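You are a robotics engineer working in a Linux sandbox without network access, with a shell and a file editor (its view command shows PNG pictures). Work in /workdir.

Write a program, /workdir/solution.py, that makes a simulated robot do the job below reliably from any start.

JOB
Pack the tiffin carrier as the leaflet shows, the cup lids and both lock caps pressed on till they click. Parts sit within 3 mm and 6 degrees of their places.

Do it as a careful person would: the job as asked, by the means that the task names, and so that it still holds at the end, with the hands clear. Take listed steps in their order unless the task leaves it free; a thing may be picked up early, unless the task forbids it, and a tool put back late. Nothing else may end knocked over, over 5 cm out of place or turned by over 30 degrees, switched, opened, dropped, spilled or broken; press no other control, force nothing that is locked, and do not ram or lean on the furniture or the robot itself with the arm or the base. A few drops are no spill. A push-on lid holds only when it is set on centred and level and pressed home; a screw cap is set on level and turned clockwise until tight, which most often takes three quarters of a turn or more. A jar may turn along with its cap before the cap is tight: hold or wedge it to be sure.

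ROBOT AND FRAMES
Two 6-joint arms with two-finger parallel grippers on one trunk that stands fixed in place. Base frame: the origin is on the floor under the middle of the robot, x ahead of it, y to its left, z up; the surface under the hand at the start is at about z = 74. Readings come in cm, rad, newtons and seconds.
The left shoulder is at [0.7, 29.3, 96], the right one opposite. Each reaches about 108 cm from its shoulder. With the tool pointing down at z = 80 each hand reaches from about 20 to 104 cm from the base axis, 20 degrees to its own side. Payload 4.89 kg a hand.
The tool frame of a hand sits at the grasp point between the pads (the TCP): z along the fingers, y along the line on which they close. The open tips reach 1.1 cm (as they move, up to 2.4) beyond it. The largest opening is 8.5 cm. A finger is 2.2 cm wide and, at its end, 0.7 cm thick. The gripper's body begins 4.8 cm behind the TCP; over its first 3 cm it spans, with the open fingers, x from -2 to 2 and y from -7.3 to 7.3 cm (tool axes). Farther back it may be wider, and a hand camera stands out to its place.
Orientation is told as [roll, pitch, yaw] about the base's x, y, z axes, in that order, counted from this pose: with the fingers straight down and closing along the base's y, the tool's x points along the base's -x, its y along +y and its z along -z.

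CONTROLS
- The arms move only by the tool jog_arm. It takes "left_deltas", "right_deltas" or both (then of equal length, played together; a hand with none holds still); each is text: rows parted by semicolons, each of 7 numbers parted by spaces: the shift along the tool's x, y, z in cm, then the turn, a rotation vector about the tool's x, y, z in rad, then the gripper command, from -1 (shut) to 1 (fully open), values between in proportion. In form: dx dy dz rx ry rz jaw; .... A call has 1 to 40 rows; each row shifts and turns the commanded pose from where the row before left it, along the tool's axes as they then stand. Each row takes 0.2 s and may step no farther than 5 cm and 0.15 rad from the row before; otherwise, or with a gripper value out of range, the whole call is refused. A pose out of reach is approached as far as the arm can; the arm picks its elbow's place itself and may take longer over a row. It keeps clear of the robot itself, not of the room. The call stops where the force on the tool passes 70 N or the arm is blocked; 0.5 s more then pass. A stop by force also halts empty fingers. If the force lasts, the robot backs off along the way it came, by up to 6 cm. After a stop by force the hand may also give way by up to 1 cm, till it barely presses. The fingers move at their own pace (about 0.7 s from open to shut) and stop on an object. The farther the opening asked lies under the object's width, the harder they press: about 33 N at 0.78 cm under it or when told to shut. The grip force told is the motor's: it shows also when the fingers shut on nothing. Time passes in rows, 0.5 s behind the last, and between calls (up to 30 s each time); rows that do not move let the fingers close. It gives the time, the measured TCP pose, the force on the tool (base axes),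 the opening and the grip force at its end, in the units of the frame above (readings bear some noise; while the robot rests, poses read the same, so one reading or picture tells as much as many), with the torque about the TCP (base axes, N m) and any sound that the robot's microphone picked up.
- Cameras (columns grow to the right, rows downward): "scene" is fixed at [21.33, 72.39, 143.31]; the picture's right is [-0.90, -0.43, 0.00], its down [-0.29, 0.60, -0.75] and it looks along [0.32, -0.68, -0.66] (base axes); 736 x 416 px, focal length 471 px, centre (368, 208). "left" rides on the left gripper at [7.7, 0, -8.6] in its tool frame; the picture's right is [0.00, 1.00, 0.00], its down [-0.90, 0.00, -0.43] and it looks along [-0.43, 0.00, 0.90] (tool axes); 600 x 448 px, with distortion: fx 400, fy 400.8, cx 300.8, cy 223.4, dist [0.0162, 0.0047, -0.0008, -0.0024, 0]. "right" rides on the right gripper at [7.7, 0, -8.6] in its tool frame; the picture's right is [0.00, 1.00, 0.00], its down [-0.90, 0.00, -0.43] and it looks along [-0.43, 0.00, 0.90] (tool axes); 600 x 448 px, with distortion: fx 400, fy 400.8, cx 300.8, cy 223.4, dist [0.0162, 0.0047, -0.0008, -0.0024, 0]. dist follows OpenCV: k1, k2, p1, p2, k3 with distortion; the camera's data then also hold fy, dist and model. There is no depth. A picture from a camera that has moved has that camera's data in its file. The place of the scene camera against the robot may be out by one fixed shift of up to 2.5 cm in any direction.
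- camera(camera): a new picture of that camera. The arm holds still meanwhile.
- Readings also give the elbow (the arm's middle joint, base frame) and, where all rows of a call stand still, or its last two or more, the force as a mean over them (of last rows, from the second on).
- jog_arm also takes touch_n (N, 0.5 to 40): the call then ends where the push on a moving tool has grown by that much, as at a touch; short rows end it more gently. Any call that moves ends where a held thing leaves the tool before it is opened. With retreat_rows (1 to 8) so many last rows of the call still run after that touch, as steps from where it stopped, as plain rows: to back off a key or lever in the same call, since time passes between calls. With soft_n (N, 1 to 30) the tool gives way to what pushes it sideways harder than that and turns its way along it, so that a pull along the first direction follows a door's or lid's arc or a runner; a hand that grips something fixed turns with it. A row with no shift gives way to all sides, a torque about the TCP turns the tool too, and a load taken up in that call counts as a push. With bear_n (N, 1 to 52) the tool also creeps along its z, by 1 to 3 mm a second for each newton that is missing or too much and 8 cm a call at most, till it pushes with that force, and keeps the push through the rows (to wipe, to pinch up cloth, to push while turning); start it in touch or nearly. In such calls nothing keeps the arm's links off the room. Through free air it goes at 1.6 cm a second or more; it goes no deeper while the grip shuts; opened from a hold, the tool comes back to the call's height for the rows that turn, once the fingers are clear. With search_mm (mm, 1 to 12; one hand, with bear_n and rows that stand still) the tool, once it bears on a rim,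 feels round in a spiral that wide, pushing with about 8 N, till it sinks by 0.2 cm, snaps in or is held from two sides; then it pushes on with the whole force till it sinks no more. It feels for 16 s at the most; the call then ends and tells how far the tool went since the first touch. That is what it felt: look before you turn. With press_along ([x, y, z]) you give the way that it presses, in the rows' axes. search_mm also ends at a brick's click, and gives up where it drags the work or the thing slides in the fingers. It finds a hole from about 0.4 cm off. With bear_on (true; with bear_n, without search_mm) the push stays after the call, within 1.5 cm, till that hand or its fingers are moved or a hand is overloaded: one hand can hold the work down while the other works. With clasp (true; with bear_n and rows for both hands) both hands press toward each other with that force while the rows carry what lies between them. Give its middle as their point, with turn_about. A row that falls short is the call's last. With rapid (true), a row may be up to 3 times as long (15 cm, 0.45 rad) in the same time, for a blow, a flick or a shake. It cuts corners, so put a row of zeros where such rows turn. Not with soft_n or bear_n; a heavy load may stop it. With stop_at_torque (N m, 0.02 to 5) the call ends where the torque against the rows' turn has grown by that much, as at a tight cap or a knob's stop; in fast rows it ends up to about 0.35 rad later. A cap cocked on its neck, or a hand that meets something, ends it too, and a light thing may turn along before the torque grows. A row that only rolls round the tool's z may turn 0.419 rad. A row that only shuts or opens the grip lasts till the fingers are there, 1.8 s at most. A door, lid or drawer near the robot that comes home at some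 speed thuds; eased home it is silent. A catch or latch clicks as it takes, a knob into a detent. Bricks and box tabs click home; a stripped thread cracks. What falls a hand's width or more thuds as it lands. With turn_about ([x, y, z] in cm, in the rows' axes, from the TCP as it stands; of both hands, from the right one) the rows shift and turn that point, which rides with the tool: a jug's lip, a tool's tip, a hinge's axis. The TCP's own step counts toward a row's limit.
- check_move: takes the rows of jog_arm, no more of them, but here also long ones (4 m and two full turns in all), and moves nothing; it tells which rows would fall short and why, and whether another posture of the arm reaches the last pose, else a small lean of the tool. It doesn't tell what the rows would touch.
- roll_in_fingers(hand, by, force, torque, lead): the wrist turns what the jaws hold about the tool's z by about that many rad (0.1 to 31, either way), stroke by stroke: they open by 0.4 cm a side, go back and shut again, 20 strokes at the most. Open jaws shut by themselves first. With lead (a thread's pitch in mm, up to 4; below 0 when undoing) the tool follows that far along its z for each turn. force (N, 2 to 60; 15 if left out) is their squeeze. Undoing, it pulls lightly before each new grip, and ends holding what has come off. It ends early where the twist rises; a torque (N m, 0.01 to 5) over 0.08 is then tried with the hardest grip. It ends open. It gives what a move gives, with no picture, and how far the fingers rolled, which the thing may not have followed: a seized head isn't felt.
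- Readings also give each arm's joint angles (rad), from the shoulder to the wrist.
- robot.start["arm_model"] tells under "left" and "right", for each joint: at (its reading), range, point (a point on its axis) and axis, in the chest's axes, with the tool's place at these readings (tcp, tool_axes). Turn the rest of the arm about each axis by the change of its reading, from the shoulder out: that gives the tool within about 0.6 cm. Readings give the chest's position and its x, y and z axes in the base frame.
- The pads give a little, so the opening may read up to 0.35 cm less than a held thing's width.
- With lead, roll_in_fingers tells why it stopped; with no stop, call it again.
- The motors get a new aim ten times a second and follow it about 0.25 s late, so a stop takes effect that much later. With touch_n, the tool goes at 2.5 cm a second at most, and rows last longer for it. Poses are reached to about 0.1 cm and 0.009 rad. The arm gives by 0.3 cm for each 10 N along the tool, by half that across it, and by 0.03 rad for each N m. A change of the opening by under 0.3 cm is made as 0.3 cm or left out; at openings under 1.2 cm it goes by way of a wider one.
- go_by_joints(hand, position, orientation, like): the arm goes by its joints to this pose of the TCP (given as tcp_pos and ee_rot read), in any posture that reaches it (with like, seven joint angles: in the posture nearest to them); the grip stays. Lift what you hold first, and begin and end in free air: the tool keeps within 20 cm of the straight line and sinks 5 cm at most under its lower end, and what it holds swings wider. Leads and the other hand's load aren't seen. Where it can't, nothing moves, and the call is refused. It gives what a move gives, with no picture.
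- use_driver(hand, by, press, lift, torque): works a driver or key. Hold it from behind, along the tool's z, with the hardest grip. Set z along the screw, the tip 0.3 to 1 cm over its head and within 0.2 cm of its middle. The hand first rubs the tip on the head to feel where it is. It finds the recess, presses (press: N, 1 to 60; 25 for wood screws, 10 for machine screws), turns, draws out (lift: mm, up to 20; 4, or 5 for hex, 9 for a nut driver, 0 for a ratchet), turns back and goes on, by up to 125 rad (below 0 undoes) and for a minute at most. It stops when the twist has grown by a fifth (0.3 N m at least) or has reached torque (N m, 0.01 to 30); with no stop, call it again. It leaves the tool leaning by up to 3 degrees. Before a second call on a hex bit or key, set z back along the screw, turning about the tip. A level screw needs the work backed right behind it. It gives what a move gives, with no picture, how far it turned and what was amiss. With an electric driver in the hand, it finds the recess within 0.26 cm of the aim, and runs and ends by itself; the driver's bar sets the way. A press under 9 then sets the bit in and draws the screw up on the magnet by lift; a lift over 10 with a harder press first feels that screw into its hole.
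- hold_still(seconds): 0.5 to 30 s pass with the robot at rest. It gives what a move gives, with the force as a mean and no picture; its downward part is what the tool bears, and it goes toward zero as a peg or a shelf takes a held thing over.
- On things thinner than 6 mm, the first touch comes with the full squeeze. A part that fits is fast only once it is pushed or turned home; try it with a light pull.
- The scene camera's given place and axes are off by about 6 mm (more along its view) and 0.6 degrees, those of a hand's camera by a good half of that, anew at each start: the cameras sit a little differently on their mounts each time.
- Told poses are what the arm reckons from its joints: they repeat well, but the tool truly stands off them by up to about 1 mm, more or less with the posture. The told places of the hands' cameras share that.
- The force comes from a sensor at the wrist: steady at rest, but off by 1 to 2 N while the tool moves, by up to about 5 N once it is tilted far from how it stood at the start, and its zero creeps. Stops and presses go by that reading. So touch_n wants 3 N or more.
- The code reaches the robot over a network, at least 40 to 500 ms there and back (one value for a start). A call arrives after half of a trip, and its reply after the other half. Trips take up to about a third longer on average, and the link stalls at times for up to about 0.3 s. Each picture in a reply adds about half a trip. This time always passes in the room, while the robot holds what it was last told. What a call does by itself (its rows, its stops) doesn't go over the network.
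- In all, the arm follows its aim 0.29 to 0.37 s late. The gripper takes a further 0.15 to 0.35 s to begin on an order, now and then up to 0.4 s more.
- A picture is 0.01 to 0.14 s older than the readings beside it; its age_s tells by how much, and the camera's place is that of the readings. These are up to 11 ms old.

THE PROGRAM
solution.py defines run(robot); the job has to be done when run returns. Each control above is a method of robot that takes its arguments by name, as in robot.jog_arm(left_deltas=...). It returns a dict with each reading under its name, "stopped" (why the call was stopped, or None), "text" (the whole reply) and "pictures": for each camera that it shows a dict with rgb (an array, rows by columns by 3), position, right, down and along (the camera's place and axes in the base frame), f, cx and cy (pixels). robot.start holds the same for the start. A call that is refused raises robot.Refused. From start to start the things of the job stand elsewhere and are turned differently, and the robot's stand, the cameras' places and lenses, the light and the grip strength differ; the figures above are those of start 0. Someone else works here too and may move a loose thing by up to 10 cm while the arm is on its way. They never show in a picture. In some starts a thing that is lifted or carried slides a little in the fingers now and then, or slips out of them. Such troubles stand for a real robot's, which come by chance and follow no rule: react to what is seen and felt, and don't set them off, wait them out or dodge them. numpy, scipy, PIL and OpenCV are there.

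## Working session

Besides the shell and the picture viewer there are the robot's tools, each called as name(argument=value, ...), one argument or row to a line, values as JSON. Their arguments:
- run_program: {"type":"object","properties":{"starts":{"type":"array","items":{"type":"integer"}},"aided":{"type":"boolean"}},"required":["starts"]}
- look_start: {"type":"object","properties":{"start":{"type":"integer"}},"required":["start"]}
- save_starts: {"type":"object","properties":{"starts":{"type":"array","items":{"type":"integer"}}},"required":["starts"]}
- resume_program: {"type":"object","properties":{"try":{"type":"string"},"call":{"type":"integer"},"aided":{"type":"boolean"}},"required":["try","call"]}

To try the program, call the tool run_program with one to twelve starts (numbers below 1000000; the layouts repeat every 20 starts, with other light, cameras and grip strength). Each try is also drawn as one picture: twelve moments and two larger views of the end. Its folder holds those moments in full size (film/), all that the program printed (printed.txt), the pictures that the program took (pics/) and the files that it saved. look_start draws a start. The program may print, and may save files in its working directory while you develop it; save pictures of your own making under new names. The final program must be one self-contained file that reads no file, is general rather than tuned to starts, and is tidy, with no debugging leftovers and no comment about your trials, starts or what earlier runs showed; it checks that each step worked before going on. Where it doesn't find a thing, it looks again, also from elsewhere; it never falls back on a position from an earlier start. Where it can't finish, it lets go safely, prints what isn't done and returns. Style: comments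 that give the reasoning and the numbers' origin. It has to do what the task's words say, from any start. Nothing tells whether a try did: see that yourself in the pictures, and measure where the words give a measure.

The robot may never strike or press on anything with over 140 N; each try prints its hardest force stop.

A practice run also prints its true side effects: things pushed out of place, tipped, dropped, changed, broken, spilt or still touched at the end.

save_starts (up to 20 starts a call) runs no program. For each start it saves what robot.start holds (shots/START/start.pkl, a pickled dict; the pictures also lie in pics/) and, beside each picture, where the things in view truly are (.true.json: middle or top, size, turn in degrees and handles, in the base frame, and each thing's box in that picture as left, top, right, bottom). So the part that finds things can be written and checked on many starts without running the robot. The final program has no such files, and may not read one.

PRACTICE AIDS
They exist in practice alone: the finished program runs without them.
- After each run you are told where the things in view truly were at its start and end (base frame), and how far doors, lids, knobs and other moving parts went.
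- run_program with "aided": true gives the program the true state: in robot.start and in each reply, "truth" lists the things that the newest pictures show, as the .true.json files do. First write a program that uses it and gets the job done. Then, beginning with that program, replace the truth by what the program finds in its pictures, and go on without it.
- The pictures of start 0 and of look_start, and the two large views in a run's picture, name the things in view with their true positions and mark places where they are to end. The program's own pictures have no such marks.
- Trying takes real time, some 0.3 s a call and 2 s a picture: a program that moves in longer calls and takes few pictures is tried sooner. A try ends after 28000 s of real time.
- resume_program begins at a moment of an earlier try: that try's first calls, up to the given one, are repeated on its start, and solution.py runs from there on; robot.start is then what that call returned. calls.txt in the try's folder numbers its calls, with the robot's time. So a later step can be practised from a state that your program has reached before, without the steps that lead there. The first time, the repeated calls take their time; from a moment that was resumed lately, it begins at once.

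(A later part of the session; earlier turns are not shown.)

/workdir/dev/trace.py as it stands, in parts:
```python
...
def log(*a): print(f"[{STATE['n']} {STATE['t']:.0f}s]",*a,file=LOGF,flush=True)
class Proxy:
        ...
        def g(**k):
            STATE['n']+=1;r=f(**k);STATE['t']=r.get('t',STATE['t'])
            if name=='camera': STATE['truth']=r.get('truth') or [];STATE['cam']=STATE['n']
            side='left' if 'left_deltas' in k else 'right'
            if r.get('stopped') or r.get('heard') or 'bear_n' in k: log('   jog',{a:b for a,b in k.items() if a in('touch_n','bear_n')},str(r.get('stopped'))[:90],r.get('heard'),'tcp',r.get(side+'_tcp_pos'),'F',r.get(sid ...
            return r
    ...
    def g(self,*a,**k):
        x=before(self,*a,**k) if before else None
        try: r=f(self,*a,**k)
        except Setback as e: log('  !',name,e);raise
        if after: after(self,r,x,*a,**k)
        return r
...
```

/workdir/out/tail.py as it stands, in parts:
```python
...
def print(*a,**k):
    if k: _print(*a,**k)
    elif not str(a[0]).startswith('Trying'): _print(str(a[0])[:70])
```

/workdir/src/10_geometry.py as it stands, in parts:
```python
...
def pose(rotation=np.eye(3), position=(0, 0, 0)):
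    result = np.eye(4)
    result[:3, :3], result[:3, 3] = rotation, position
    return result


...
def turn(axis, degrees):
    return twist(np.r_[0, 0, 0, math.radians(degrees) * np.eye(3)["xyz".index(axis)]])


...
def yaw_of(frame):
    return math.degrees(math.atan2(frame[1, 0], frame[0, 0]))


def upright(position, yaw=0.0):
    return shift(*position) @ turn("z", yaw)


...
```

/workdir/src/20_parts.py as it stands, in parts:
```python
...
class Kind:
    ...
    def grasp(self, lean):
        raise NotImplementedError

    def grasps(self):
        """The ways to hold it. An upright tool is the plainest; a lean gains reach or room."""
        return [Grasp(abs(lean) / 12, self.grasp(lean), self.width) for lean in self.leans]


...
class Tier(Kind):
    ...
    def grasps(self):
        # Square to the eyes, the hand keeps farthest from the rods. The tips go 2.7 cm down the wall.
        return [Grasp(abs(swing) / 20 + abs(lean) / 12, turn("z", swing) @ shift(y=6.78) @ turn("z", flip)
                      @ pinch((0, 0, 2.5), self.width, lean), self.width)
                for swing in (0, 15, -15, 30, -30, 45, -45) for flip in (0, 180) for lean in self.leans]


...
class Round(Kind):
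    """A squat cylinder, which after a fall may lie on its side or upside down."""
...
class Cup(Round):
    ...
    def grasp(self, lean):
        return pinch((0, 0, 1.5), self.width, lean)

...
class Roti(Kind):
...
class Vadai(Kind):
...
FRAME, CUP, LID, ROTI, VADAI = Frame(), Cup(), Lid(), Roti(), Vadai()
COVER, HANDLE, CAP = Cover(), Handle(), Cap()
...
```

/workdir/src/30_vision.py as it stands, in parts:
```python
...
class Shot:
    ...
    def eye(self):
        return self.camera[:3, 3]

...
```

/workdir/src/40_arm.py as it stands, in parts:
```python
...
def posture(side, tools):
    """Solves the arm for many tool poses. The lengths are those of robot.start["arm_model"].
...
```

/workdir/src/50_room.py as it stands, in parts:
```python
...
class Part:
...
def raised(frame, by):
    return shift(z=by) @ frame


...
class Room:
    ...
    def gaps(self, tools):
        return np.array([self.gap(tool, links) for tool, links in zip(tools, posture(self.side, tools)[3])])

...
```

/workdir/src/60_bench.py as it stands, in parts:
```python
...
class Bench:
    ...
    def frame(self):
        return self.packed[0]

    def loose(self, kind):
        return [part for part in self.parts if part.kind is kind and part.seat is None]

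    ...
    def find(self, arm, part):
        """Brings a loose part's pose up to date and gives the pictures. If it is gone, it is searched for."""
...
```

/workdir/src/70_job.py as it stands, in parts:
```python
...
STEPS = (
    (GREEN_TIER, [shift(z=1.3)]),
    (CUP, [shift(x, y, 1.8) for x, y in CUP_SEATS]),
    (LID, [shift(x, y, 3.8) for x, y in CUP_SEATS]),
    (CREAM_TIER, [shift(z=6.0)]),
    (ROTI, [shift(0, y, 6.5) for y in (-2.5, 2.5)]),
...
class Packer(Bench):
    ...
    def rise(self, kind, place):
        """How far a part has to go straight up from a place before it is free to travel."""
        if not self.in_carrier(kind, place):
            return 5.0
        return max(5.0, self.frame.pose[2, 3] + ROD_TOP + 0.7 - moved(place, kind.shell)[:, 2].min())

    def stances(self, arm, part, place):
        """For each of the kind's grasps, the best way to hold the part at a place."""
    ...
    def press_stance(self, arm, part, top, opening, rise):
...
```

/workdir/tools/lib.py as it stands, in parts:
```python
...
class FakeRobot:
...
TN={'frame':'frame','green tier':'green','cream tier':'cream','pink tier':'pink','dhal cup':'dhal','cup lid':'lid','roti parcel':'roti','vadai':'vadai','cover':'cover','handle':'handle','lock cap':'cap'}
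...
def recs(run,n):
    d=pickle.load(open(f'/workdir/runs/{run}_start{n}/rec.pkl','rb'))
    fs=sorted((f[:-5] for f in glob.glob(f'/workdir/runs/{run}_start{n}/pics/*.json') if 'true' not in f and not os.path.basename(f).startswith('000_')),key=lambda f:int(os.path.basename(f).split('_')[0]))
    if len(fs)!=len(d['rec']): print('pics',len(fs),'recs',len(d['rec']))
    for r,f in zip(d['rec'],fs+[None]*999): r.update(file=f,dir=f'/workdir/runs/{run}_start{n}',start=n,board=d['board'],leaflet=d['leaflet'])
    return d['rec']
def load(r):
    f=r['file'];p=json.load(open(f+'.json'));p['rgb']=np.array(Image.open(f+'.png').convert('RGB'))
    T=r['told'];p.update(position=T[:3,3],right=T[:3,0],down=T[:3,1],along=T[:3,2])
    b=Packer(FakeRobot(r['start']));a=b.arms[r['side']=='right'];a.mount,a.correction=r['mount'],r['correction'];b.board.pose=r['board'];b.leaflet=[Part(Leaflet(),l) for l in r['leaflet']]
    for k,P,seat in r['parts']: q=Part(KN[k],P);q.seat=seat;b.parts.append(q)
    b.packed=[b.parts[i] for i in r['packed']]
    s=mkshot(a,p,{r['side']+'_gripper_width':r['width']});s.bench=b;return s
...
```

View /workdir/runs/035_start230/film.png

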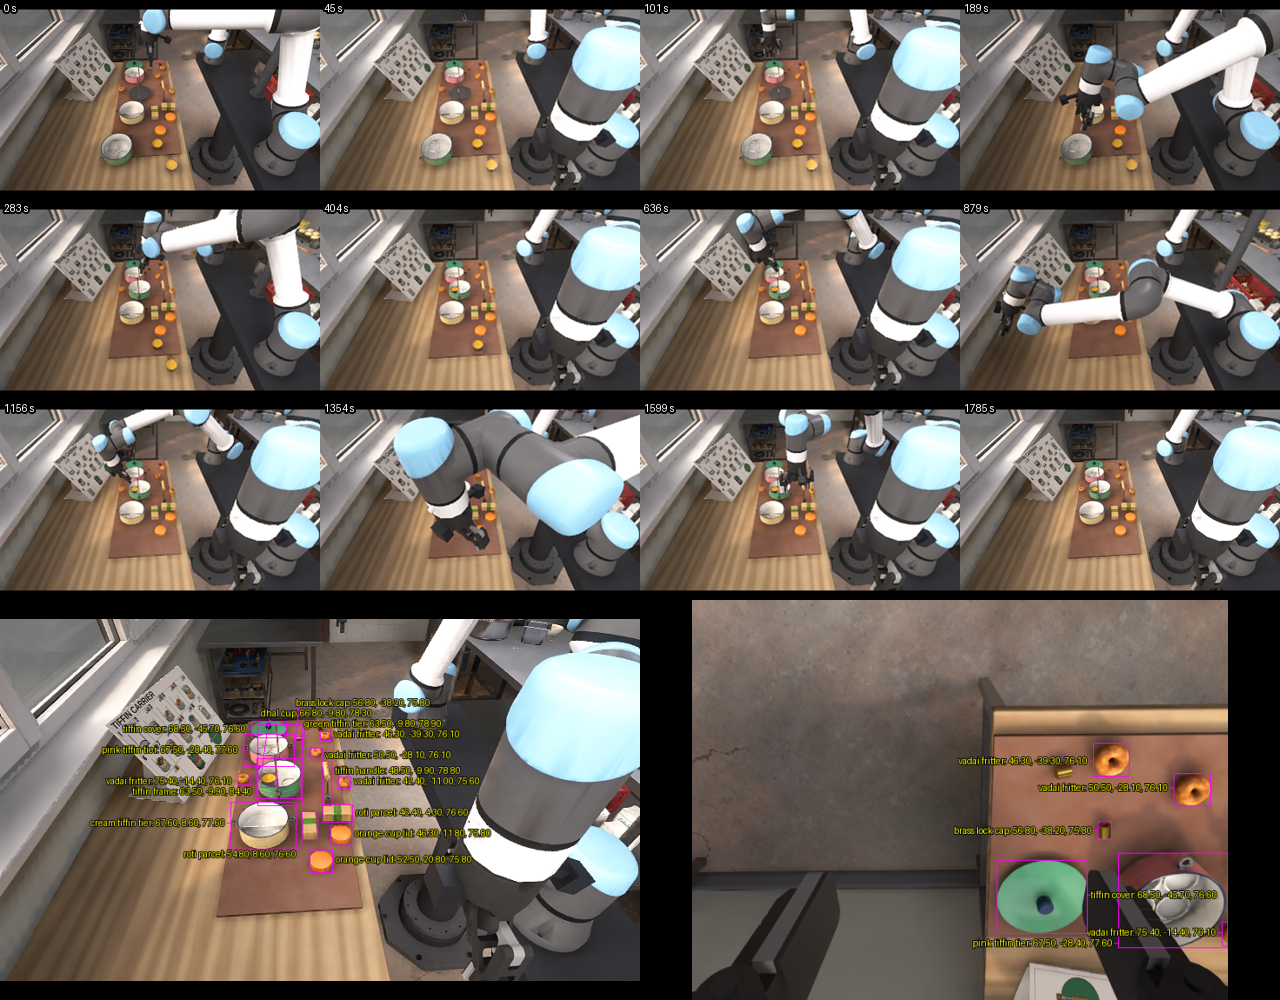

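```bash
cd /workdir; export OMP_NUM_THREADS=1 OPENBLAS_NUM_THREADS=1; cat tools/sl.py; python3 tools/sl.py 017 018 019 020 021 022 023 024 034 035 2>&1 | cut -c1-170 | tail -60; cat tools/lib.py; cat tools/t14.py
```

```text
import sys,re,glob,pickle,numpy as np,os
np.set_printoptions(suppress=True,precision=0)
TN={'green':'green','cream':'cream','pink':'pink','dhal':'dhal','cup':'lid','roti':'roti','vadai':'vadai','cover':'cover','handle':'handle','lock':'cap'};O=[];N=0
for run in sys.argv[1:]:
  for d in sorted(glob.glob(f'/workdir/runs/{run}_start*')):
    if not os.path.exists(d+'/rec.pkl'): continue
    N+=1;L=open(d+'/log.txt').read().split('\n');R=pickle.load(open(d+'/rec.pkl','rb'))['rec'];k=None;at0=None
    for i,l in enumerate(L):
        m=re.match(r'\[(\d+) ',l)
        if not m: continue
        n=int(m.group(1));arr=lambda s:np.array([float(x) for x in s.replace(',',' ').split()])
        if 'ATTEMPT' in l: k=l.split()[3]
        if re.search(r'measure [a-z ]*\[',l): at0=arr(re.search(r'measure [a-z ]*\[([^]]*)\]',l).group(1))
        if k and at0 is not None and 'left the tool' in l and ('!' in L[i+1] or 'measure' in L[i+1]):
            at=arr(re.search(r'tcp \[([^]]*)\]',l).group(1));T=[t for r in R if n<r['n']<n+20 for t in r['truth'] if TN[k] in t['name'] or (k=='lock' and 'lock' in t['name'])];T=sorted(T,key=lambda t:np.linalg.norm(t['centre'][:2]-at[:2]))
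            O.append((k,f"{os.path.basename(d)[:3]}/{d.split('start')[1]} d{np.linalg.norm((at-at0)[:2]):.0f} h{at[2]-at0[2]:.0f}"+(f" t{T[0]['tilt']}" if T else '')))
print(N,'runs')
for k in TN: print(k,' | '.join(s for kk,s in O if kk==k))
66 runs
green 034/227 d7 h7 t0
cream 
pink 035/223 d5 h25 t0
dhal 019/9 d0 h7 t0 | 020/7 d0 h19 t0 | 024/40 d0 h7 t0 | 034/227 d5 h11 t0 | 035/230 d0 h7 t0 | 035/230 d0 h11 t0
cup 019/11 d9 h24 t180
roti 034/220 d34 h15 t0 | 034/222 d0 h8 t0 | 035/234 d0 h8 t0
vadai 
cover 018/8 d7 h26 t0 | 020/2 d22 h26 t0 | 020/2 d0 h6 t0 | 020/2 d0 h7 t0 | 024/25 d0 h5 t0
handle 034/223 d1 h9 t84
lock 018/13 d1 h7 t87 | 018/13 d1 h23 t0 | 024/11 d13 h8 | 024/11 d1 h5 | 024/11 d0 h14 | 024/14 d0 h22 | 024/40 d1 h7 | 024/40 d0 h19 | 024/7 d1 h29 t0 | 034/225 d56 h11
import sys,glob,pickle,time,os
import numpy as np, cv2
np.set_printoptions(suppress=True,precision=2,linewidth=200)
for _f in sorted(glob.glob('/workdir/src/*.py')): exec(compile(open(_f).read(),_f,'exec'))
class FakeRobot:
    def __init__(s,n): s.start=pickle.load(open(f'/workdir/shots/{n%20}/start.pkl','rb'))
def mkshot(arm,picture,reply):
    arm.reply=reply;arm.aim=told_camera(picture)@inverse(arm.mount);s=Shot(picture,arm);s.rgb=picture['rgb'];return s
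def survey_of(n):
    f=glob.glob(f'/workdir/runs/01[01]_start{n}/survey.pkl')[0];r=FakeRobot(n);arms={h:Arm(r,h) for h in('left','right')}
    return arms,[mkshot(arms[d['side']],d['picture'],d['reply']) for d in pickle.load(open(f,'rb'))]
def draw(shot,kind,place,S=450,reach=3,half=None,text=''):
    m=Match(shot,kind,place,reach);uv=shot.project(m.points) if len(m.points) else shot.project(moved(place,kind.body))
    c=(uv.min(0)+uv.max(0))/2;h=half or (uv.max(0)-uv.min(0)).max()/2+10;k=S/2/h
    M=np.array([[k,0,S/2-k*c[0]],[0,k,S/2-k*c[1]]]);im=cv2.warpAffine(shot.rgb[:,:,::-1],M,(S,S),flags=cv2.INTER_CUBIC)
    for p,f,o in zip(uv,m.found,m.offset): cv2.circle(im,tuple(np.round((M@[*p,1])*16).astype(int)),24,(255,255,0) if f and abs(o)<1.5 else (0,0,255),-1,cv2.LINE_AA,4)
    cv2.putText(im,f'{text} {kind.name} {agreement([m]):.2f}',(3,14),0,.5,(0,255,255));return im
def sheet(ims,cols,out='/workdir/out/m1.png'):
    ims=list(ims)
    while len(ims)%cols: ims.append(ims[0]*0)
    cv2.imwrite(out,np.vstack([np.hstack(ims[i:i+cols]) for i in range(0,len(ims),cols)]))
TN={'frame':'frame','green tier':'green','cream tier':'cream','pink tier':'pink','dhal cup':'dhal','cup lid':'lid','roti parcel':'roti','vadai':'vadai','cover':'cover','handle':'handle','lock cap':'cap'}
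_he=pickle.load(open('/workdir/out/he2.pkl','rb'));_r0=FakeRobot(0);ARMS0={h:Arm(_r0,h) for h in('left','right')}
for _h in ARMS0:
    ARMS0[_h].correction=twist(_he[_h]);ARMS0[_h].mount=pose(Rotation.from_euler('ZXY',[90,-25.52,0],degrees=True).as_matrix(),[7.71,0,-8.58])
def old(f):
    f=glob.glob(f'/workdir/runs/00*_start0/{f}.pkl')[-1];d=pickle.load(open(f,'rb'))
    h=d.get('hand') or ('left' if any(k in f for k in ('cream','green','cups','roti')) else 'right')
    return mkshot(ARMS0[h],d,d.get('reply') if 'hand' in d else {h+'_gripper_width':8.53})
def looks_of(n,run='012'):
    d=pickle.load(open(glob.glob(f'/workdir/runs/{run}_start{n}/looks.pkl')[0],'rb'));r=FakeRobot(n);arms={h:Arm(r,h) for h in('left','right')}
    for h,(m,c) in d['arms'].items(): arms[h].mount,arms[h].correction=m,c
    K={k.name:k for k in KINDS}
    for l in d['looks']:
        l['kind']=K[l['kind']];l['truth']=[t for s in l['shots'] for t in (s['truth'] or [])];l['shots']=[mkshot(arms[s['side']],s['picture'],s['reply']) for s in l['shots']]
    return d
import json
from PIL import Image
KN={k.name:k for k in KINDS}
def recs(run,n):
    d=pickle.load(open(f'/workdir/runs/{run}_start{n}/rec.pkl','rb'))
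    fs=sorted((f[:-5] for f in glob.glob(f'/workdir/runs/{run}_start{n}/pics/*.json') if 'true' not in f and not os.path.basename(f).startswith('000_')),key=lambda f:int(os.path.basename(f).split('_')[0]))
    if len(fs)!=len(d['rec']): print('pics',len(fs),'recs',len(d['rec']))
    for r,f in zip(d['rec'],fs+[None]*999): r.update(file=f,dir=f'/workdir/runs/{run}_start{n}',start=n,board=d['board'],leaflet=d['leaflet'])
    return d['rec']
def load(r):
    f=r['file'];p=json.load(open(f+'.json'));p['rgb']=np.array(Image.open(f+'.png').convert('RGB'))
    T=r['told'];p.update(position=T[:3,3],right=T[:3,0],down=T[:3,1],along=T[:3,2])
    b=Packer(FakeRobot(r['start']));a=b.arms[r['side']=='right'];a.mount,a.correction=r['mount'],r['correction'];b.board.pose=r['board'];b.leaflet=[Part(Leaflet(),l) for l in r['leaflet']]
    for k,P,seat in r['parts']: q=Part(KN[k],P);q.seat=seat;b.parts.append(q)
    b.packed=[b.parts[i] for i in r['packed']]
    s=mkshot(a,p,{r['side']+'_gripper_width':r['width']});s.bench=b;return s
def overlay(shot,items,reach=3,text=''):
    im=shot.rgb[:,:,::-1].copy();t=text
    for kind,place in items:
        m=Match(shot,kind,place,reach);t+=f' {agreement([m]):.2f}'
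        if len(m.points):
            for p,f,o in zip(shot.project(m.points),m.found,m.offset): cv2.circle(im,tuple(np.round(p*16).astype(int)),24,(255,255,0) if f and abs(o)<1.5 else (0,0,255),-1,cv2.LINE_AA,4)
    cv2.putText(im,t,(3,18),0,.6,(0,255,255),2);return im
exec(open('/workdir/tools/lib.py').read())
run=sys.argv[1];name=sys.argv[2];k=KN[name]
for n in map(int,sys.argv[3:]):
    R=recs(run,n)
    for i,r in enumerate(R[:-2]):
        if r['load']==name and 'hover' in r['where'] and not R[i+1]['load']:
            q=R[i+2];tool=r['told']@inverse(r['mount']);m=moved(tool@r['hold'],k.middle)
            def tr(rr):
                c=[t for t in rr['truth'] if TN[name] in t['name']];return min(c,key=lambda t:length((m-t['centre'])[:2])) if c else None
            a,b=tr(r),tr(q);top=[p for p in (r['parts'][j] for j in r['packed']) if 'tier' in p[0]][-1]
            T=[t for t in q['truth']+r['truth'] if TN[top[0]] in t['name']]
            if not(a and b and T): continue
            F=r['parts'][r['packed'][0]][1];Ft=upright(T[0]['centre'],yaw_of(F)+((T[0]['yaw']-yaw_of(F)+45)%90-45));l=moved(inverse(Ft),b['centre'])
            seats=np.array({'vadai':VADAI_SEATS,'roti parcel':[(0,2.47),(0,-2.47)]}.get(name,CUP_SEATS));s=seats[length(seats-l[:2],axis=1).argmin()];e=Ft[:2,:2]@(l[:2]-s)
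            ax,ay=unit(tool[:2,0]),unit(tool[:2,1]);d=(np.array(b['centre'])-a['centre'])[:2];out=Ft[:2,:2]@unit(s)
            print(n,r['n'],f"lean {math.degrees(math.asin(tool[2,0])):.0f} final err tool xy {e@ax:+.2f} {e@ay:+.2f} |{length(e):.2f}| moved since hover {d@ax:+.2f} {d@ay:+.2f} outward {out@ax:+.1f} {out@ay:+.1f} tilt {a['tilt']} {b['tilt']}")
```

```bash
cd /workdir; cat dev/trace.py; sed -n 112,122p runs/035_start230/calls.txt | cut -c1-300
```

```text
# ---- dev tail
import pickle,time,traceback
np.set_printoptions(suppress=True,precision=2,linewidth=200)
REC=[];LOGF=open('log.txt','w');STATE=dict(n=0,t=0,truth=[])
def log(*a): print(f"[{STATE['n']} {STATE['t']:.0f}s]",*a,file=LOGF,flush=True)
class Proxy:
    def __init__(s,r): s._r=r;s.start=r.start;s.Refused=r.Refused
    def __getattr__(s,name):
        f=getattr(s._r,name)
        def g(**k):
            STATE['n']+=1;r=f(**k);STATE['t']=r.get('t',STATE['t'])
            if name=='camera': STATE['truth']=r.get('truth') or [];STATE['cam']=STATE['n']
            side='left' if 'left_deltas' in k else 'right'
            if r.get('stopped') or r.get('heard') or 'bear_n' in k: log('   jog',{a:b for a,b in k.items() if a in('touch_n','bear_n')},str(r.get('stopped'))[:90],r.get('heard'),'tcp',r.get(side+'_tcp_pos'),'F',r.get(side+'_contact_force'),'w',r.get(side+'_gripper_width'))
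            return r
        return g
TN={'frame':'frame','green tier':'green','cream tier':'cream','pink tier':'pink','dhal cup':'dhal','cup lid':'lid','roti parcel':'roti','vadai':'vadai','cover':'cover','handle':'handle','lock cap':'cap'}
def terr(kind,P):
    m=moved(P,kind.middle) if kind is not FRAME else moved(P,(0,0,9.45));c=[t for t in STATE['truth'] if TN[kind.name] in t['name']]
    if not c: return ''
    t=min(c,key=lambda t:length(m-t['centre']));return f"err{m-t['centre']} tilt {tilt_of(P):.0f}/{t['tilt']}"+(f" dyaw {(yaw_of(P)-t['yaw']+45)%90-45:.1f}" if kind.spin==180 else '')
def vec(T): v=untwist(T);return f"{v[:3]}{np.round(np.degrees(v[3:]),1)}"
_shoot=Arm.shoot
def shoot(self):
    s=_shoot(self);b=STATE['b']
    REC.append(dict(n=STATE['cam'],side=self.side,told=s.told,mount=self.mount.copy(),correction=self.correction,width=self.reading('gripper_width'),load=self.load and self.load.kind.name,hold=self.hold,truth=STATE['truth'],
      parts=[(p.kind.name,p.pose,p.seat) for p in b.parts],packed=[b.parts.index(p) for p in b.packed],where=[f.name for f in traceback.extract_stack()][-6:-1]))
    return s
Arm.shoot=shoot
def wrap(cls,name,before=None,after=None):
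    f=getattr(cls,name)
    def g(self,*a,**k):
        x=before(self,*a,**k) if before else None
        try: r=f(self,*a,**k)
        except Setback as e: log('  !',name,e);raise
        if after: after(self,r,x,*a,**k)
        return r
    setattr(cls,name,g)
_agree=agreement
def agreement(m,within=1.5): STATE['score']=_agree(m,within);STATE['share']=sum(len(x.points) for x in m);return STATE['score']
wrap(Packer,'attempt',lambda s,k,seat: log('ATTEMPT',k.name,seat[:3,3]))
wrap(Packer,'carry',lambda s,p: log(' carry',p.arm.side,f'cost {p.cost:.1f} g{p.grasp.cost:.1f} pick {p.pick.cost:.1f}/{p.pick.opening:.2f} put {p.put.cost:.1f}/{p.put.opening:.2f} lean {angle_between(p.pick.tool[:3,2],(0,0,-1)):.0f},{angle_between(p.put.tool[:3,2],(0,0,-1)):.0f}','to',(p.put.tool@inverse(p.grasp.tool))[:3,3]))
wrap(Packer,'pick',None,lambda s,r,x,p: log('  picked w',p.arm.reading('gripper_width'),'gf',p.arm.reading('gripper_force')))
wrap(Packer,'check_hold',lambda s,a:a.hold,lambda s,r,x,a: log('  hold',vec(pose(position=-(x@shift(*a.load.kind.middle))[:3,3])@a.hold@inverse(x)@pose(position=(x@shift(*a.load.kind.middle))[:3,3])),'sc %.2f'%_agree([Match(Shot0(r),a.load.kind,r.tool@a.hold,3)]),'was',terr(a.load.kind,r.tool@x),'now',terr(a.load.kind,r.tool@a.hold)))
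def Shot0(s):
    import copy;c=copy.copy(s);c.load=None;return c
wrap(Packer,'fit_carrier',lambda s,*a:s.frame.pose,lambda s,r,x,*a: log('  carrier','sc %.2f n %d'%(STATE['score'],STATE['share']),'d',s.frame.pose[:3,3]-x[:3,3],'%.1f'%(yaw_of(s.frame.pose)-yaw_of(x)),terr(FRAME,s.frame.pose)))
wrap(Packer,'measure',None,lambda s,r,x,p,shots: log('  measure',p.kind.name,None if r is None else f'{moved(r,p.kind.middle)} sc {_agree([Match(q,p.kind,r,3) for q in shots]):.2f} tilt {tilt_of(r):.0f} '+terr(p.kind,r)))
wrap(Packer,'sits',None,lambda s,r,x,p,seat: log('  sits',r,moved(inverse(s.frame.pose),p.middle)-moved(seat,p.kind.middle)))
wrap(Arm,'feel_to',None,lambda s,r,x,*a: r and log('   left %.2f'%r))
wrap(Packer,'search',lambda s,k,*a: s.missing(k) and log(' search',k.name))
wrap(Arm,'holds',None,lambda s,r,x,k: (k.soft or not r) and log('   holds',r,'asked %.2f'%s.opening,s.reading('gripper_width'),s.reading('gripper_force')))
for _n in('coax','press','unload','put_down','find_carrier','plan_relay'): wrap(Packer,_n,lambda s,*a,_n=_n: log(' ',_n))
_init=Packer.__init__
def init(self,robot): STATE['b']=self;_init(self,robot)
Packer.__init__=init
_run=run
def run(robot):
    t0=time.time()
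    try: _run(Proxy(robot))
    except Exception as e: log(traceback.format_exc());print('CRASH',repr(e)[:100])
    finally:
        b=STATE['b'];pickle.dump(dict(rec=REC,board=b.board.pose,leaflet=[l.pose for l in b.leaflet]),open('rec.pkl','wb'));log('real',round(time.time()-t0))
def _tt(n):
    c=[t for t in STATE['truth'] if n in t['name']];return np.array(c[0]['centre']) if c else np.full(3,np.nan)
wrap(Packer,'seat_on_rods',None,lambda s,r,x,arm,tier,seat: log('  rods sc %.2f'%STATE['score'],'off',s.frame.pose[:2,:2]@r[:2,3],'%.1f'%yaw_of(r),'true',(_tt(TN[tier.kind.name])-_tt('frame'))[:2]))
112 362.9 s camera
113 366.2 s jog_arm
114 369.0 s jog_arm
115 369.5 s camera
116 371.4 s jog_arm
117 376.5 s jog_arm
118 378.8 s jog_arm
119 381.2 s jog_arm
120 383.3 s jog_arm
121 385.5 s jog_arm
122 388.8 s jog_arm
```

```bash
cd /workdir; export OMP_NUM_THREADS=1 OPENBLAS_NUM_THREADS=1; cat > tools/v1.py <<'E'
exec(open('/workdir/tools/lib.py').read())
R=recs('035',236);r=[r for r in R if r['n']==87][0];s=load(r);b=s.bench
print(b.frame.pose[:3,3],yaw_of(b.frame.pose),[(l.pose[:3,3],yaw_of(l.pose)) for l in b.leaflet],b.board.pose[:3,3])
for seat in STEPS[1][1]:
  goal=b.goal(CUP,seat);print(goal[:3,3])
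  for arm in b.arms:
    print(arm.side,'puts',[round(x.cost,1) for x in b.stances(arm,b.loose(CUP)[0],raised(goal,0))][:9])
    for p in b.loose(CUP): print('  pick',p.middle,[round(x.cost,1) for x in b.stances(arm,p,p.pose)][:9])
E
python3 tools/v1.py; cat tools/t_plan.py
```

```text
[84.45  5.46 74.92] 90.24576932014432 [(array([114.28,  -9.54,  74.  ]), 13.0)] [81.53  5.61 74.  ]
[87.69  5.41 76.72]
left puts [inf, inf, inf, inf, inf, inf, inf, inf, inf]
  pick [75.33 36.47 76.52] [np.float64(0.0), np.float64(0.0), np.float64(0.0), np.float64(0.0), np.float64(0.0), np.float64(2.4), np.float64(1.4), inf, inf]
  pick [75.01 57.09 75.56] [np.float64(0.1), np.float64(0.1), np.float64(0.1), np.float64(0.1), np.float64(0.1), np.float64(2.0), np.float64(1.9), inf, inf]
right puts [inf, inf, inf, inf, inf, inf, inf, inf, inf]
  pick [75.33 36.47 76.52] [inf, inf, inf, inf, inf, inf, inf, inf, inf]
  pick [75.01 57.09 75.56] [inf, inf, inf, inf, inf, inf, inf, inf, inf]
[81.11  5.35 76.72]
left puts [np.float64(2.3), inf, inf, inf, inf, inf, inf, inf, inf]
  pick [75.33 36.47 76.52] [np.float64(0.0), np.float64(0.0), np.float64(0.0), np.float64(0.0), np.float64(0.0), np.float64(2.4), np.float64(1.4), inf, inf]
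  pick [75.01 57.09 75.56] [np.float64(0.1), np.float64(0.1), np.float64(0.1), np.float64(0.1), np.float64(0.1), np.float64(2.0), np.float64(1.9), inf, inf]
right puts [inf, inf, inf, inf, inf, inf, inf, inf, inf]
  pick [75.33 36.47 76.52] [inf, inf, inf, inf, inf, inf, inf, inf, inf]
  pick [75.01 57.09 75.56] [inf, inf, inf, inf, inf, inf, inf, inf, inf]
exec(open('/workdir/tools/lib.py').read())
import json
def bench_of(n):
    f=f'/workdir/out/map_{n}.pkl';b=Packer(FakeRobot(n));K={k.name:k for k in KINDS}
    if not os.path.exists(f):
        arms,shots=survey_of(n);b.map_out(shots,(*TIERS, FRAME, COVER, LID, CUP, ROTI, VADAI, HANDLE, CAP))
        pickle.dump((b.board.pose,b.leaflet[0].pose,[(p.kind.name,p.pose) for p in b.parts]),open(f,'wb'))
    bp,lp,ps=pickle.load(open(f,'rb'));b.board.pose=bp;b.leaflet=[Part(Leaflet(),lp)];b.parts=[]
    for k,P in ps:
        k=K[k]
        if tilt_of(P)<8 or k is CAP: P=k.levelled(P);P[2,3]=75 if (abs(moved(inverse(bp),P[:3,3])[:2])<(17,44)).all() else 74
        b.parts.append(Part(k,P))
    b.packed=b.loose(FRAME);b.frame.seat=np.eye(4);return b
if __name__=='__main__':
  for n in [int(a) for a in sys.argv[1:]]:
    b=bench_of(n);t0=time.time();o=[]
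    for kind,seats in STEPS:
        for seat in seats:
            if not b.loose(kind): o.append(TN[kind.name]+':none');continue
            goal=b.goal(kind,seat) if kind is not LID else b.frame.pose@seat
            p=b.plan(b.arms,b.loose(kind),goal);s=''
            if p.cost>TOO_HARD:
                try:
                    r=b.plan_relay(p.part,goal);p.part.pose=r.put.tool@inverse(r.grasp.tool);s=f'RELAY({p.cost:.0f};{r.arm.side[0]}{r.cost:.1f})';p=b.plan(b.arms,[p.part],goal)
                except Setback: s='FAIL'
            b.carrier_seen_by=p.arm;p.part.pose=goal;p.part.seat=seat
            if kind in(LID,CAP):
                top=p.part.middle+(0,0,.8 if kind is LID else 1.05);st=[b.press_stance(a,p.part,top,2. if kind is LID else 0,b.rise(kind,goal) if kind is LID else 2) for a in b.arms];st=min(st,key=lambda s:s.cost);s+=f'[{st.cost:.1f}/{angle_between(st.tool[:3,2],(0,0,-1)) if st.tool is not None else -1:.0f}]'
            b.packed.append(p.part);o.append(f'{TN[kind.name]}:{p.arm.side[0]}{p.cost:.1f}{s}')
    print(n,b.frame.pose[:2,3],round(yaw_of(b.frame.pose)),' '.join(o),f'{time.time()-t0:.0f}s',flush=True)
```

```bash
cd /workdir; export OMP_NUM_THREADS=1 OPENBLAS_NUM_THREADS=1; cat >> tools/v1.py <<'E'
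goal=b.goal(CUP,STEPS[1][1][0]);arm=b.arms[0];part=b.loose(CUP)[0];rise=b.rise(CUP,goal);print('rise',rise)
room=b.room(arm,6.4,part);room2=b.room(arm,5.5,part)
for lean in (0,4,8,12,-4,-8,-12):
  o=[]
  for yaw in range(0,360,15):
    tool=goal@turn('z',yaw)@CUP.grasp(lean);col=np.array([raised(tool,z) for z in np.linspace(0,rise,10)])
    sp,roll,_,links=posture('left',col);g=min(room2.gaps(col))
    if g>-.1 and abs(roll[0])<2.95: o.append(f'{yaw}:{sp[0]:.1f}-{sp.max():.1f}/{g:.2f}')
  print(lean,' '.join(o))
E
python3 tools/v1.py | tail -8; grep -h "^truly, at the start" -r runs/*_start{16,116,216,236}/*.txt 2>/dev/null | cut -c1-120; ls -d runs/*_start{16,116,216,236,36,56}; grep -h "carry" runs/*_start16/log.txt | head -12
```

```text
rise 17.200020785741884
0 90:79.0-82.6/0.30 105:79.0-82.6/0.10 255:79.0-82.6/0.10 270:79.0-82.6/0.30 285:79.0-82.6/0.10
4 90:77.2-80.8/0.00 105:77.5-81.1/0.10 255:80.9-84.6/-0.05 270:80.7-84.4/0.23 285:80.5-84.1/-0.05
8 60:75.2-78.7/-0.09 90:75.6-79.0/0.00 105:76.1-79.5/0.21 120:76.8-80.3/-0.09 270:82.5-86.2/0.15
12 60:73.4-76.8/-0.09 90:73.9-77.3/0.00 120:75.8-79.2/-0.09 270:84.3-88.0/0.06
-4 90:80.7-84.4/0.23 105:80.5-84.1/-0.05 255:77.1-80.7/0.10 270:77.2-80.8/0.00 285:77.5-81.1/0.10
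-8 90:82.5-86.2/0.15 240:75.2-78.7/-0.09 255:75.3-78.7/0.21 270:75.6-79.0/0.00 285:76.1-79.5/0.21 300:76.8-80.3/-0.09
-12 90:84.3-88.0/0.06 240:73.4-76.8/-0.09 270:73.9-77.3/0.00 300:75.8-79.2/-0.09
runs/011_start16
runs/019_start16
runs/020_start16
runs/033_start216
runs/035_start236
[59 149s]  carry left cost 1.3 g0.0 pick 0.6/2.64 put 0.7/2.64 lean 8,0 to [84.51  5.47 76.33]
[82 214s]  carry left cost 5.1 g1.0 pick 0.0/6.40 put 4.1/6.40 lean 12,12 to [87.85  5.46 76.83]
[107 284s]  carry left cost 2.4 g0.0 pick 0.0/6.40 put 2.4/6.40 lean 0,0 to [81.27  5.46 76.83]
[132 359s]  carry left cost 5.3 g1.0 pick 0.2/7.20 put 4.0/7.20 lean 28,12 to [87.86  5.42 78.87]
[167 455s]  carry left cost 3.2 g0.0 pick 0.6/7.20 put 2.6/6.70 lean 0,0 to [81.35  5.38 78.86]
[204 548s]  carry left cost 0.7 g0.0 pick 0.0/2.64 put 0.7/2.64 lean 0,0 to [84.64  5.44 81.06]
[227 610s]  carry left cost 7.1 g1.0 pick 0.2/5.35 put 5.9/5.35 lean 12,12 to [87.12  5.47 81.91]
[251 666s]  carry left cost 6.3 g0.0 pick 0.6/5.35 put 5.8/4.45 lean 0,0 to [82.12  5.45 81.86]
[280 740s]  carry right cost 3.0 g0.0 pick 0.0/2.64 put 2.9/2.64 lean 0,0 to [84.65  5.38 85.87]
[308 820s]  carry left cost 4.2 g1.0 pick 0.2/5.55 put 3.0/5.55 lean 12,12 to [87.22  2.87 86.62]
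[346 898s]  carry left cost 6.6 g1.0 pick 0.2/5.55 put 5.4/5.55 lean 12,12 to [81.99  2.84 86.61]
[389 986s]  carry left cost 5.6 g1.0 pick 0.5/5.55 put 4.1/5.55 lean 33,12 to [87.18  8.1  86.64]ls: cannot access 'runs/*_start116': No such file or directory
ls: cannot access 'runs/*_start36': No such file or directory
ls: cannot access 'runs/*_start56': No such file or directory
```

```bash
cd /workdir; export OMP_NUM_THREADS=1 OPENBLAS_NUM_THREADS=1; cat > tools/v2.py <<'E'
import glob,pickle,numpy as np,os,collections
np.set_printoptions(suppress=True,precision=1,linewidth=200)
L=collections.defaultdict(set)
for d in sorted(glob.glob('/workdir/runs/*_start*')):
    if not os.path.exists(d+'/rec.pkl'): continue
    R=pickle.load(open(d+'/rec.pkl','rb'))
    if not isinstance(R,dict): continue
    T=[t for r in R['rec'] for t in r['truth'] if 'frame' in t['name']]
    if not T: continue
    n=int(d.split('start')[1]);f=lambda t:'%.0f,%.0f,%d'%(*t['centre'][:2],round(t['yaw']/3)*3)
    L[n%20].add(f(T[0])+('' if np.linalg.norm(np.subtract(T[0]['centre'],T[-1]['centre']))<1 else '>'+f(T[-1])+f'({n})'))
for k in sorted(L): print(k,*sorted(L[k]))
E
python3 tools/v2.py
```

```text
0 70,-10,-90 70,-10,-90>62,-9,-96(200)
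1 70,-4,-90
2 82,-8,174
3 83,-12,-9 83,-12,-9>77,-8,-15(223)
4 78,-6,-9 78,-6,-9>84,-6,-15(4)
5 70,4,-90 70,4,-90>72,3,-108(205)
6 80,6,-90
7 75,-4,-90
8 80,-10,-90
9 76,13,0
10 64,-10,-90
11 70,-4,-90 70,-4,-90>66,-0,-87(11)
12 72,-5,-156
13 80,6,-90 80,6,-90>74,6,-90(13)
14 80,0,-90
15 80,-4,-90
16 84,6,-90
17 81,10,-90
18 74,10,-90 74,10,-90>69,10,-90(218)
19 64,10,-90
```

```bash
cd /workdir; export OMP_NUM_THREADS=1 OPENBLAS_NUM_THREADS=1; cat > tools/v3.py <<'E'
exec(open('/workdir/tools/lib.py').read())
if len(sys.argv)>2: exec(open(sys.argv[2]).read())
def trial(x,y,yaw):
    b=Packer(FakeRobot(0));b.board.pose=upright((x-3,y,74));b.leaflet=[]
    f=Part(FRAME,upright((x,y,75),yaw));f.seat=np.eye(4);b.parts=[f];b.packed=[f];o=[]
    for kind,seats in STEPS:
        for seat in seats:
            goal=b.goal(kind,seat);p=Part(kind,goal);b.parts.append(p)
            c=min(g.cost+s.cost for a in b.arms for g,s in zip(kind.grasps(),b.stances(a,p,raised(goal,kind.drop))) if not(kind is CAP and g.cost>3.9))
            if c>11: o.append(f'{TN[kind.name]}:{c:.0f}')
            if kind in(LID,CAP):
                top=p.middle+(0,0,.8 if kind is LID else 1.05);st=min(b.press_stance(a,p,top,2. if kind is LID else 0,b.rise(kind,goal) if kind is LID else 2).cost for a in b.arms)
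                if st>11: o.append(f'press{TN[kind.name]}:{st:.0f}')
            p.seat=seat;b.packed.append(p)
    return o
for x,y,yaw in eval(sys.argv[1]):
    t=time.time();print(x,y,yaw,*trial(x,y,yaw),f'({time.time()-t:.0f}s)',flush=True)
E
(python3 tools/v3.py "[(x,y,w) for x in (82,85,88,91) for y in (0,) for w in (90,135,0,60)]" > out/a.txt &  python3 tools/v3.py "[(x,y,w) for x in (82,85,88,91) for y in (6,) for w in (90,135,0,60)]" > out/b.txt; wait); cat out/a.txt out/b.txt
```

```text
82 0 90 (12s)
82 0 135 (11s)
82 0 0 (10s)
82 0 60 (10s)
85 0 90 roti:11 (9s)
85 0 135 (8s)
85 0 0 cap:inf (8s)
85 0 60 (9s)
88 0 90 dhal:inf roti:inf roti:inf vadai:inf vadai:inf (7s)
88 0 135 dhal:inf roti:inf vadai:inf vadai:inf vadai:inf (6s)
88 0 0 dhal:inf dhal:inf roti:12 vadai:inf vadai:inf cap:inf presscap:inf (6s)
88 0 60 dhal:inf roti:12 vadai:inf vadai:inf (7s)
91 0 90 dhal:inf presslid:inf roti:inf roti:inf vadai:11 vadai:inf vadai:11 vadai:inf (5s)
91 0 135 dhal:inf presslid:inf roti:inf vadai:12 vadai:inf vadai:inf vadai:inf (5s)
91 0 0 dhal:inf dhal:inf roti:inf vadai:inf vadai:inf vadai:11 vadai:11 cap:inf presscap:inf (5s)
91 0 60 dhal:inf presslid:13 roti:inf roti:inf vadai:12 vadai:inf vadai:11 vadai:inf (5s)
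82 6 90 (11s)
82 6 135 (10s)
82 6 0 (10s)
82 6 60 (10s)
85 6 90 (8s)
85 6 135 (9s)
85 6 0 (8s)
85 6 60 (8s)
88 6 90 roti:inf vadai:inf (7s)
88 6 135 dhal:inf vadai:inf (6s)
88 6 0 dhal:inf vadai:inf cap:inf (6s)
88 6 60 roti:inf (7s)
91 6 90 dhal:inf presslid:12 roti:inf roti:inf vadai:inf vadai:inf vadai:inf (5s)
91 6 135 dhal:inf dhal:inf lid:inf roti:inf vadai:inf vadai:inf vadai:inf presscap:inf (5s)
91 6 0 dhal:inf dhal:inf lid:inf roti:inf vadai:inf vadai:inf vadai:inf cap:inf presscap:inf (4s)
91 6 60 dhal:inf presslid:12 roti:inf roti:inf vadai:inf vadai:inf (5s)
```

```bash
cd /workdir; export OMP_NUM_THREADS=1 OPENBLAS_NUM_THREADS=1; cat > out/fine.py <<'E'
Round.leans=Roti.leans=Vadai.leans=(0,6,-6,12,-12,18,-18,24,-24)
E
(python3 tools/v3.py "[(x,y,w) for x in (83,84,85,86,87) for y in (0,) for w in (90,135,0,20,70)]" out/fine.py > out/a.txt &  python3 tools/v3.py "[(x,y,w) for x in (85.5,86.5,87.5,88.5) for y in (6,) for w in (90,135,0,20,70)]" out/fine.py > out/b.txt; wait); cat out/a.txt out/b.txt | sed 's/([0-9]*s)//' | paste -sd'|'
```

```text
83 0 90 |83 0 135 |83 0 0 |83 0 20 |83 0 70 |84 0 90 |84 0 135 |84 0 0 cap:inf |84 0 20 |84 0 70 |85 0 90 roti:11 |85 0 135 |85 0 0 cap:inf |85 0 20 |85 0 70 |86 0 90 roti:inf |86 0 135 |86 0 0 cap:inf |86 0 20 |86 0 70 |87 0 90 roti:inf roti:12 |87 0 135 roti:11 vadai:12 vadai:12 vadai:inf |87 0 0 cap:inf presscap:inf |87 0 20 vadai:13 |87 0 70 vadai:inf |85.5 6 90 |85.5 6 135 |85.5 6 0 |85.5 6 20 |85.5 6 70 |86.5 6 90 |86.5 6 135 |86.5 6 0 cap:inf |86.5 6 20 |86.5 6 70 roti:inf |87.5 6 90 roti:inf vadai:inf |87.5 6 135 |87.5 6 0 vadai:inf cap:inf |87.5 6 20 vadai:inf |87.5 6 70 roti:inf |88.5 6 90 roti:inf vadai:inf |88.5 6 135 dhal:inf vadai:inf |88.5 6 0 dhal:inf vadai:inf cap:inf |88.5 6 20 vadai:13 vadai:inf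 |88.5 6 70 roti:inf roti:12 
```

```bash
cd /workdir; cat tools/fe.py; for n in 235 238 239 240; do echo == $n; awk '/ATTEMPT roti/{f=1} /ATTEMPT pink/{f=0} f' runs/035_start$n/log.txt | grep -E "carry|sits|measure.*8[23]\.[0-9]*\] sc|left [0-9]|!" | sed -e 's/  */ /g' | cut -c1-130; grep rods runs/035_start$n/log.txt | sed -n 2p; done
```

```text
# true errors of packed parts against the frame and against their tier, at the last sight of each kind
import sys,glob,pickle,os,numpy as np,itertools,math
SE={'dhal':([(0,-3.29),(0,3.29)],'green',78.3),'roti':([(0,-2.47),(0,2.47)],'cream',83.1),'vadai':(list(itertools.product((-2.61,2.61),repeat=2)),'pink',87.3),'green':([(0,0)],'frame',78.9),'cream':([(0,0)],'frame',83.6),'pink':([(0,0)],'frame',88.3),'cover':([(0,0)],'frame',92),'handle':([(0,0)],'frame',94.2)}
out={k:[] for k in SE}
for run in sys.argv[1:]:
  for d in sorted(glob.glob(f'/workdir/runs/{run}_start*')):
    R=pickle.load(open(d+'/rec.pkl','rb'))['rec']
    for k,(seats,host,z) in SE.items():
        for r in R[::-1]:
            g=lambda n:[t for t in r['truth'] if n in t['name']]
            F,H=g('frame'),g(host)
            if not(F and H) or r['load']: continue
            P=[t for t in g(k) if abs(t['centre'][2]-z)<.3 and math.dist(t['centre'][:2],F[0]['centre'][:2])<6]
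            if len(P)<len(seats): continue
            for t in P:
                e=[]
                for ref in(F[0],H[0]):
                    a=math.radians(ref['yaw']);Rm=np.array([[math.cos(a),-math.sin(a)],[math.sin(a),math.cos(a)]]);l=Rm.T@(np.array(t['centre'][:2])-ref['centre'][:2]);e.append(np.linalg.norm(np.array(seats)-l,axis=1).min())
                out[k].append((*e,os.path.basename(d).replace('_start','/')))
            break
for k,v in out.items():
    a=np.array([x[:2] for x in v]);print(k,len(v),'frame mean %.2f'%a[:,0].mean(),np.round(np.sort(a[:,0])[-6:],2),'host mean %.2f'%a[:,1].mean(),np.round(np.sort(a[:,1])[-6:],2),[x[2] for x in v if x[0]>.28])
== 235
[265 748s] carry right cost 4.2 g0.0 pick 0.0/5.35 put 4.2/4.85 lean 0,0 to [82.14 -4.51 81.91]
[285 795s] measure roti parcel [82.11 -4.56 83.08] sc 0.84 tilt 0 err[ 0.11 -0.06 -0.02] tilt 0/0 dyaw 0.3
[285 795s] sits True [-0.03 -0. -0.06]
[294 822s] carry left cost 6.2 g0.0 pick 0.1/5.35 put 6.2/4.45 lean 0,0 to [77.11 -4.58 81.86]
[313 871s] measure roti parcel [77.07 -4.54 83.04] sc 0.90 tilt 7 err[ 0.07 -0.04 -0.06] tilt 7/0 dyaw -0.1
[313 871s] sits False [ 0.01 0.06 -0.11]
[313 871s] ! attempt the roti parcel does not sit right
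[318 888s] measure roti parcel [77.16 -4.56 83.13] sc 0.86 tilt 0 err[ 0.16 -0.06 0.03] tilt 0/0 dyaw 0.2
[318 888s] sits True [-0. -0.04 -0.08]
[256 723s]   rods sc 0.44 off [ 0.05 -0.02] -0.1 true [0.1 0. ]
== 238
[226 652s] carry left cost 3.3 g0.0 pick 0.2/5.35 put 3.1/4.85 lean 0,0 to [77.02 10.43 81.76]
[244 702s] sits True [ 0.05 -0.08 0.01]
[248 712s] carry left cost 5.0 g0.0 pick 0.3/5.35 put 4.6/4.85 lean 0,0 to [72. 10.47 81.74]
[259 748s] left 0.13
[266 761s] measure roti parcel [72.03 10.47 82.97] sc 0.86 tilt 0 err[ 0.03 -0.03 -0.13] tilt 0/0 dyaw 0.4
[266 761s] sits True [ 0.02 -0.06 -0.06]
[222 642s]   rods sc 0.79 off [0.03 0.01] -0.2 true [0.1 0. ]
== 239
[234 658s] carry left cost 3.6 g0.0 pick 0.4/5.35 put 3.1/4.85 lean 9,0 to [66.95 10.54 81.82]
[253 711s] measure roti parcel [66.92 10.52 83.09] sc 0.84 tilt 0 err[-0.08 0.02 -0.01] tilt 0/0 dyaw -0.3
[253 711s] sits True [-0. 0.02 0.03]
[257 723s] carry left cost 5.4 g0.0 pick 0.1/5.35 put 5.3/4.45 lean 0,0 to [61.96 10.53 81.8 ]
[276 771s] measure roti parcel [62.07 10.57 83.06] sc 0.87 tilt 0 err[-0.03 -0.03 -0.04] tilt 0/0 dyaw 0.3
[276 771s] sits True [ 0.06 -0.11 -0.06]
[230 642s]   rods sc 0.78 off [0.04 0.06] 0.0 true [0.1 0. ]
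== 240
[221 642s] carry left cost 3.8 g0.0 pick 0.4/5.35 put 3.5/4.85 lean 0,0 to [72. -9.48 81.81]
[239 689s] measure roti parcel [71.96 -9.47 82.99] sc 0.82 tilt 0 err[-0.04 -0.07 -0.11] tilt 0/0 dyaw -0.5
[239 689s] sits True [ 0.01 0.03 -0.06]
[243 700s] carry left cost 5.1 g0.0 pick 0.3/5.35 put 4.8/4.45 lean 0,0 to [66.97 -9.54 81.79]
[262 755s] measure roti parcel [67.04 -9.49 83.06] sc 0.89 tilt 0 err[-0.06 0.01 -0.04] tilt 0/0 dyaw -0.3
[262 755s] sits True [ 0.01 -0.02 -0.05]
[217 633s]   rods sc 0.52 off [-0.05 -0.05] -0.2 true [0. 0.]
```

```bash
cd /workdir; export OMP_NUM_THREADS=1 OPENBLAS_NUM_THREADS=1; cat > tools/v4.py <<'E'
# first roti before / after the second is put in (outward offsets against the cream tier)
import sys,glob,pickle,os,numpy as np,math,re
for run in sys.argv[1:]:
  for d in sorted(glob.glob(f'/workdir/runs/{run}_start*')):
    R=pickle.load(open(d+'/rec.pkl','rb'))['rec'];seq=[]
    for r in R:
        g=lambda n:[t for t in r['truth'] if n in t['name']]
        H=g('cream')
        if not H or abs(H[0]['centre'][2]-83.6)>.3: continue
        a=math.radians(H[0]['yaw']);Rm=np.array([[math.cos(a),-math.sin(a)],[math.sin(a),math.cos(a)]])
        P=sorted(round(float((Rm.T@(np.array(t['centre'][:2])-H[0]['centre'][:2]))[1]),2) for t in g('roti') if abs(t['centre'][2]-83.1)<.3)
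        if P and (not seq or seq[-1]!=P): seq.append(P)
    L=open(d+'/log.txt').read();L=L[L.find('ATTEMPT roti'):L.find('ATTEMPT pink')];c=re.findall(r'carry.*put [\d.]+/([\d.]+) lean (\d+),(\d+)',L)
    two=[s for s in seq if len(s)==2];one=[s for s in seq if len(s)==1]
    if one and two:
        f=one[0][0];e=two[-1];a=e[int(f>0)];b=e[int(f<0)];print(os.path.basename(d)[:3],d.split('start')[1],f'first {abs(f):.2f}->{abs(a):.2f} ({abs(a)-abs(f):+.2f}) second {abs(b):.2f}','open',c[-1][0],'lean',c[-1][1],c[-1][2])
E
python3 tools/v4.py 024 034 035
```

```text
024 11 first 2.50->2.70 (+0.20) second 2.50 open 4.45 lean 0 0
024 12 first 2.60->2.73 (+0.13) second 2.51 open 4.45 lean 0 0
024 14 first 2.50->2.60 (+0.10) second 2.50 open 4.45 lean 0 0
024 15 first 2.50->2.50 (+0.00) second 2.50 open 4.45 lean 0 0
024 25 first 2.50->2.70 (+0.20) second 2.40 open 4.45 lean 18 0
024 29 first 2.60->2.70 (+0.10) second 2.40 open 4.85 lean 16 0
024 3 first 2.53->2.63 (+0.10) second 2.58 open 4.45 lean 0 0
024 33 first 2.50->2.50 (+0.00) second 2.50 open 4.45 lean 18 0
024 39 first 2.40->2.50 (+0.10) second 2.40 open 4.45 lean 0 0
024 40 first 2.50->2.60 (+0.10) second 2.60 open 4.45 lean 0 0
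024 7 first 2.40->2.60 (+0.20) second 2.60 open 4.45 lean 0 0
034 200 first 2.50->2.70 (+0.20) second 2.50 open 4.85 lean 0 0
034 218 first 2.50->2.50 (+0.00) second 2.50 open 4.45 lean 0 0
034 220 first 2.40->2.60 (+0.20) second 2.50 open 4.85 lean 0 0
034 221 first 2.50->2.50 (+0.00) second 2.50 open 4.45 lean 0 0
034 222 first 2.52->2.42 (-0.10) second 2.53 open 4.45 lean 0 0
034 223 first 2.57->2.69 (+0.12) second 2.57 open 4.85 lean 0 0
034 224 first 2.53->2.63 (+0.10) second 2.57 open 4.85 lean 0 0
034 225 first 2.50->2.70 (+0.20) second 2.60 open 4.45 lean 18 0
034 226 first 2.50->2.50 (+0.00) second 2.50 open 4.45 lean 0 0
034 227 first 2.40->2.50 (+0.10) second 2.60 open 4.45 lean 0 0
034 228 first 2.60->2.70 (+0.10) second 2.50 open 4.85 lean 0 0
034 229 first 2.60->2.60 (+0.00) second 2.60 open 4.85 lean 0 0
035 223 first 2.55->2.63 (+0.08) second 2.63 open 4.45 lean 0 0
035 231 first 2.60->2.70 (+0.10) second 2.50 open 4.85 lean 0 0
035 232 first 2.51->2.51 (+0.00) second 2.51 open 4.45 lean 0 0
035 233 first 2.40->2.50 (+0.10) second 2.50 open 4.45 lean 15 0
035 234 first 2.40->2.60 (+0.20) second 2.50 open 4.45 lean 0 0
035 235 first 2.40->2.70 (+0.30) second 2.60 open 4.45 lean 0 0
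035 237 first 2.50->2.60 (+0.10) second 2.50 open 4.85 lean 0 0
035 238 first 2.50->2.70 (+0.20) second 2.50 open 4.85 lean 0 0
035 239 first 2.40->2.70 (+0.30) second 2.50 open 4.45 lean 0 0
035 240 first 2.50->2.80 (+0.30) second 2.40 open 4.45 lean 0 0
```

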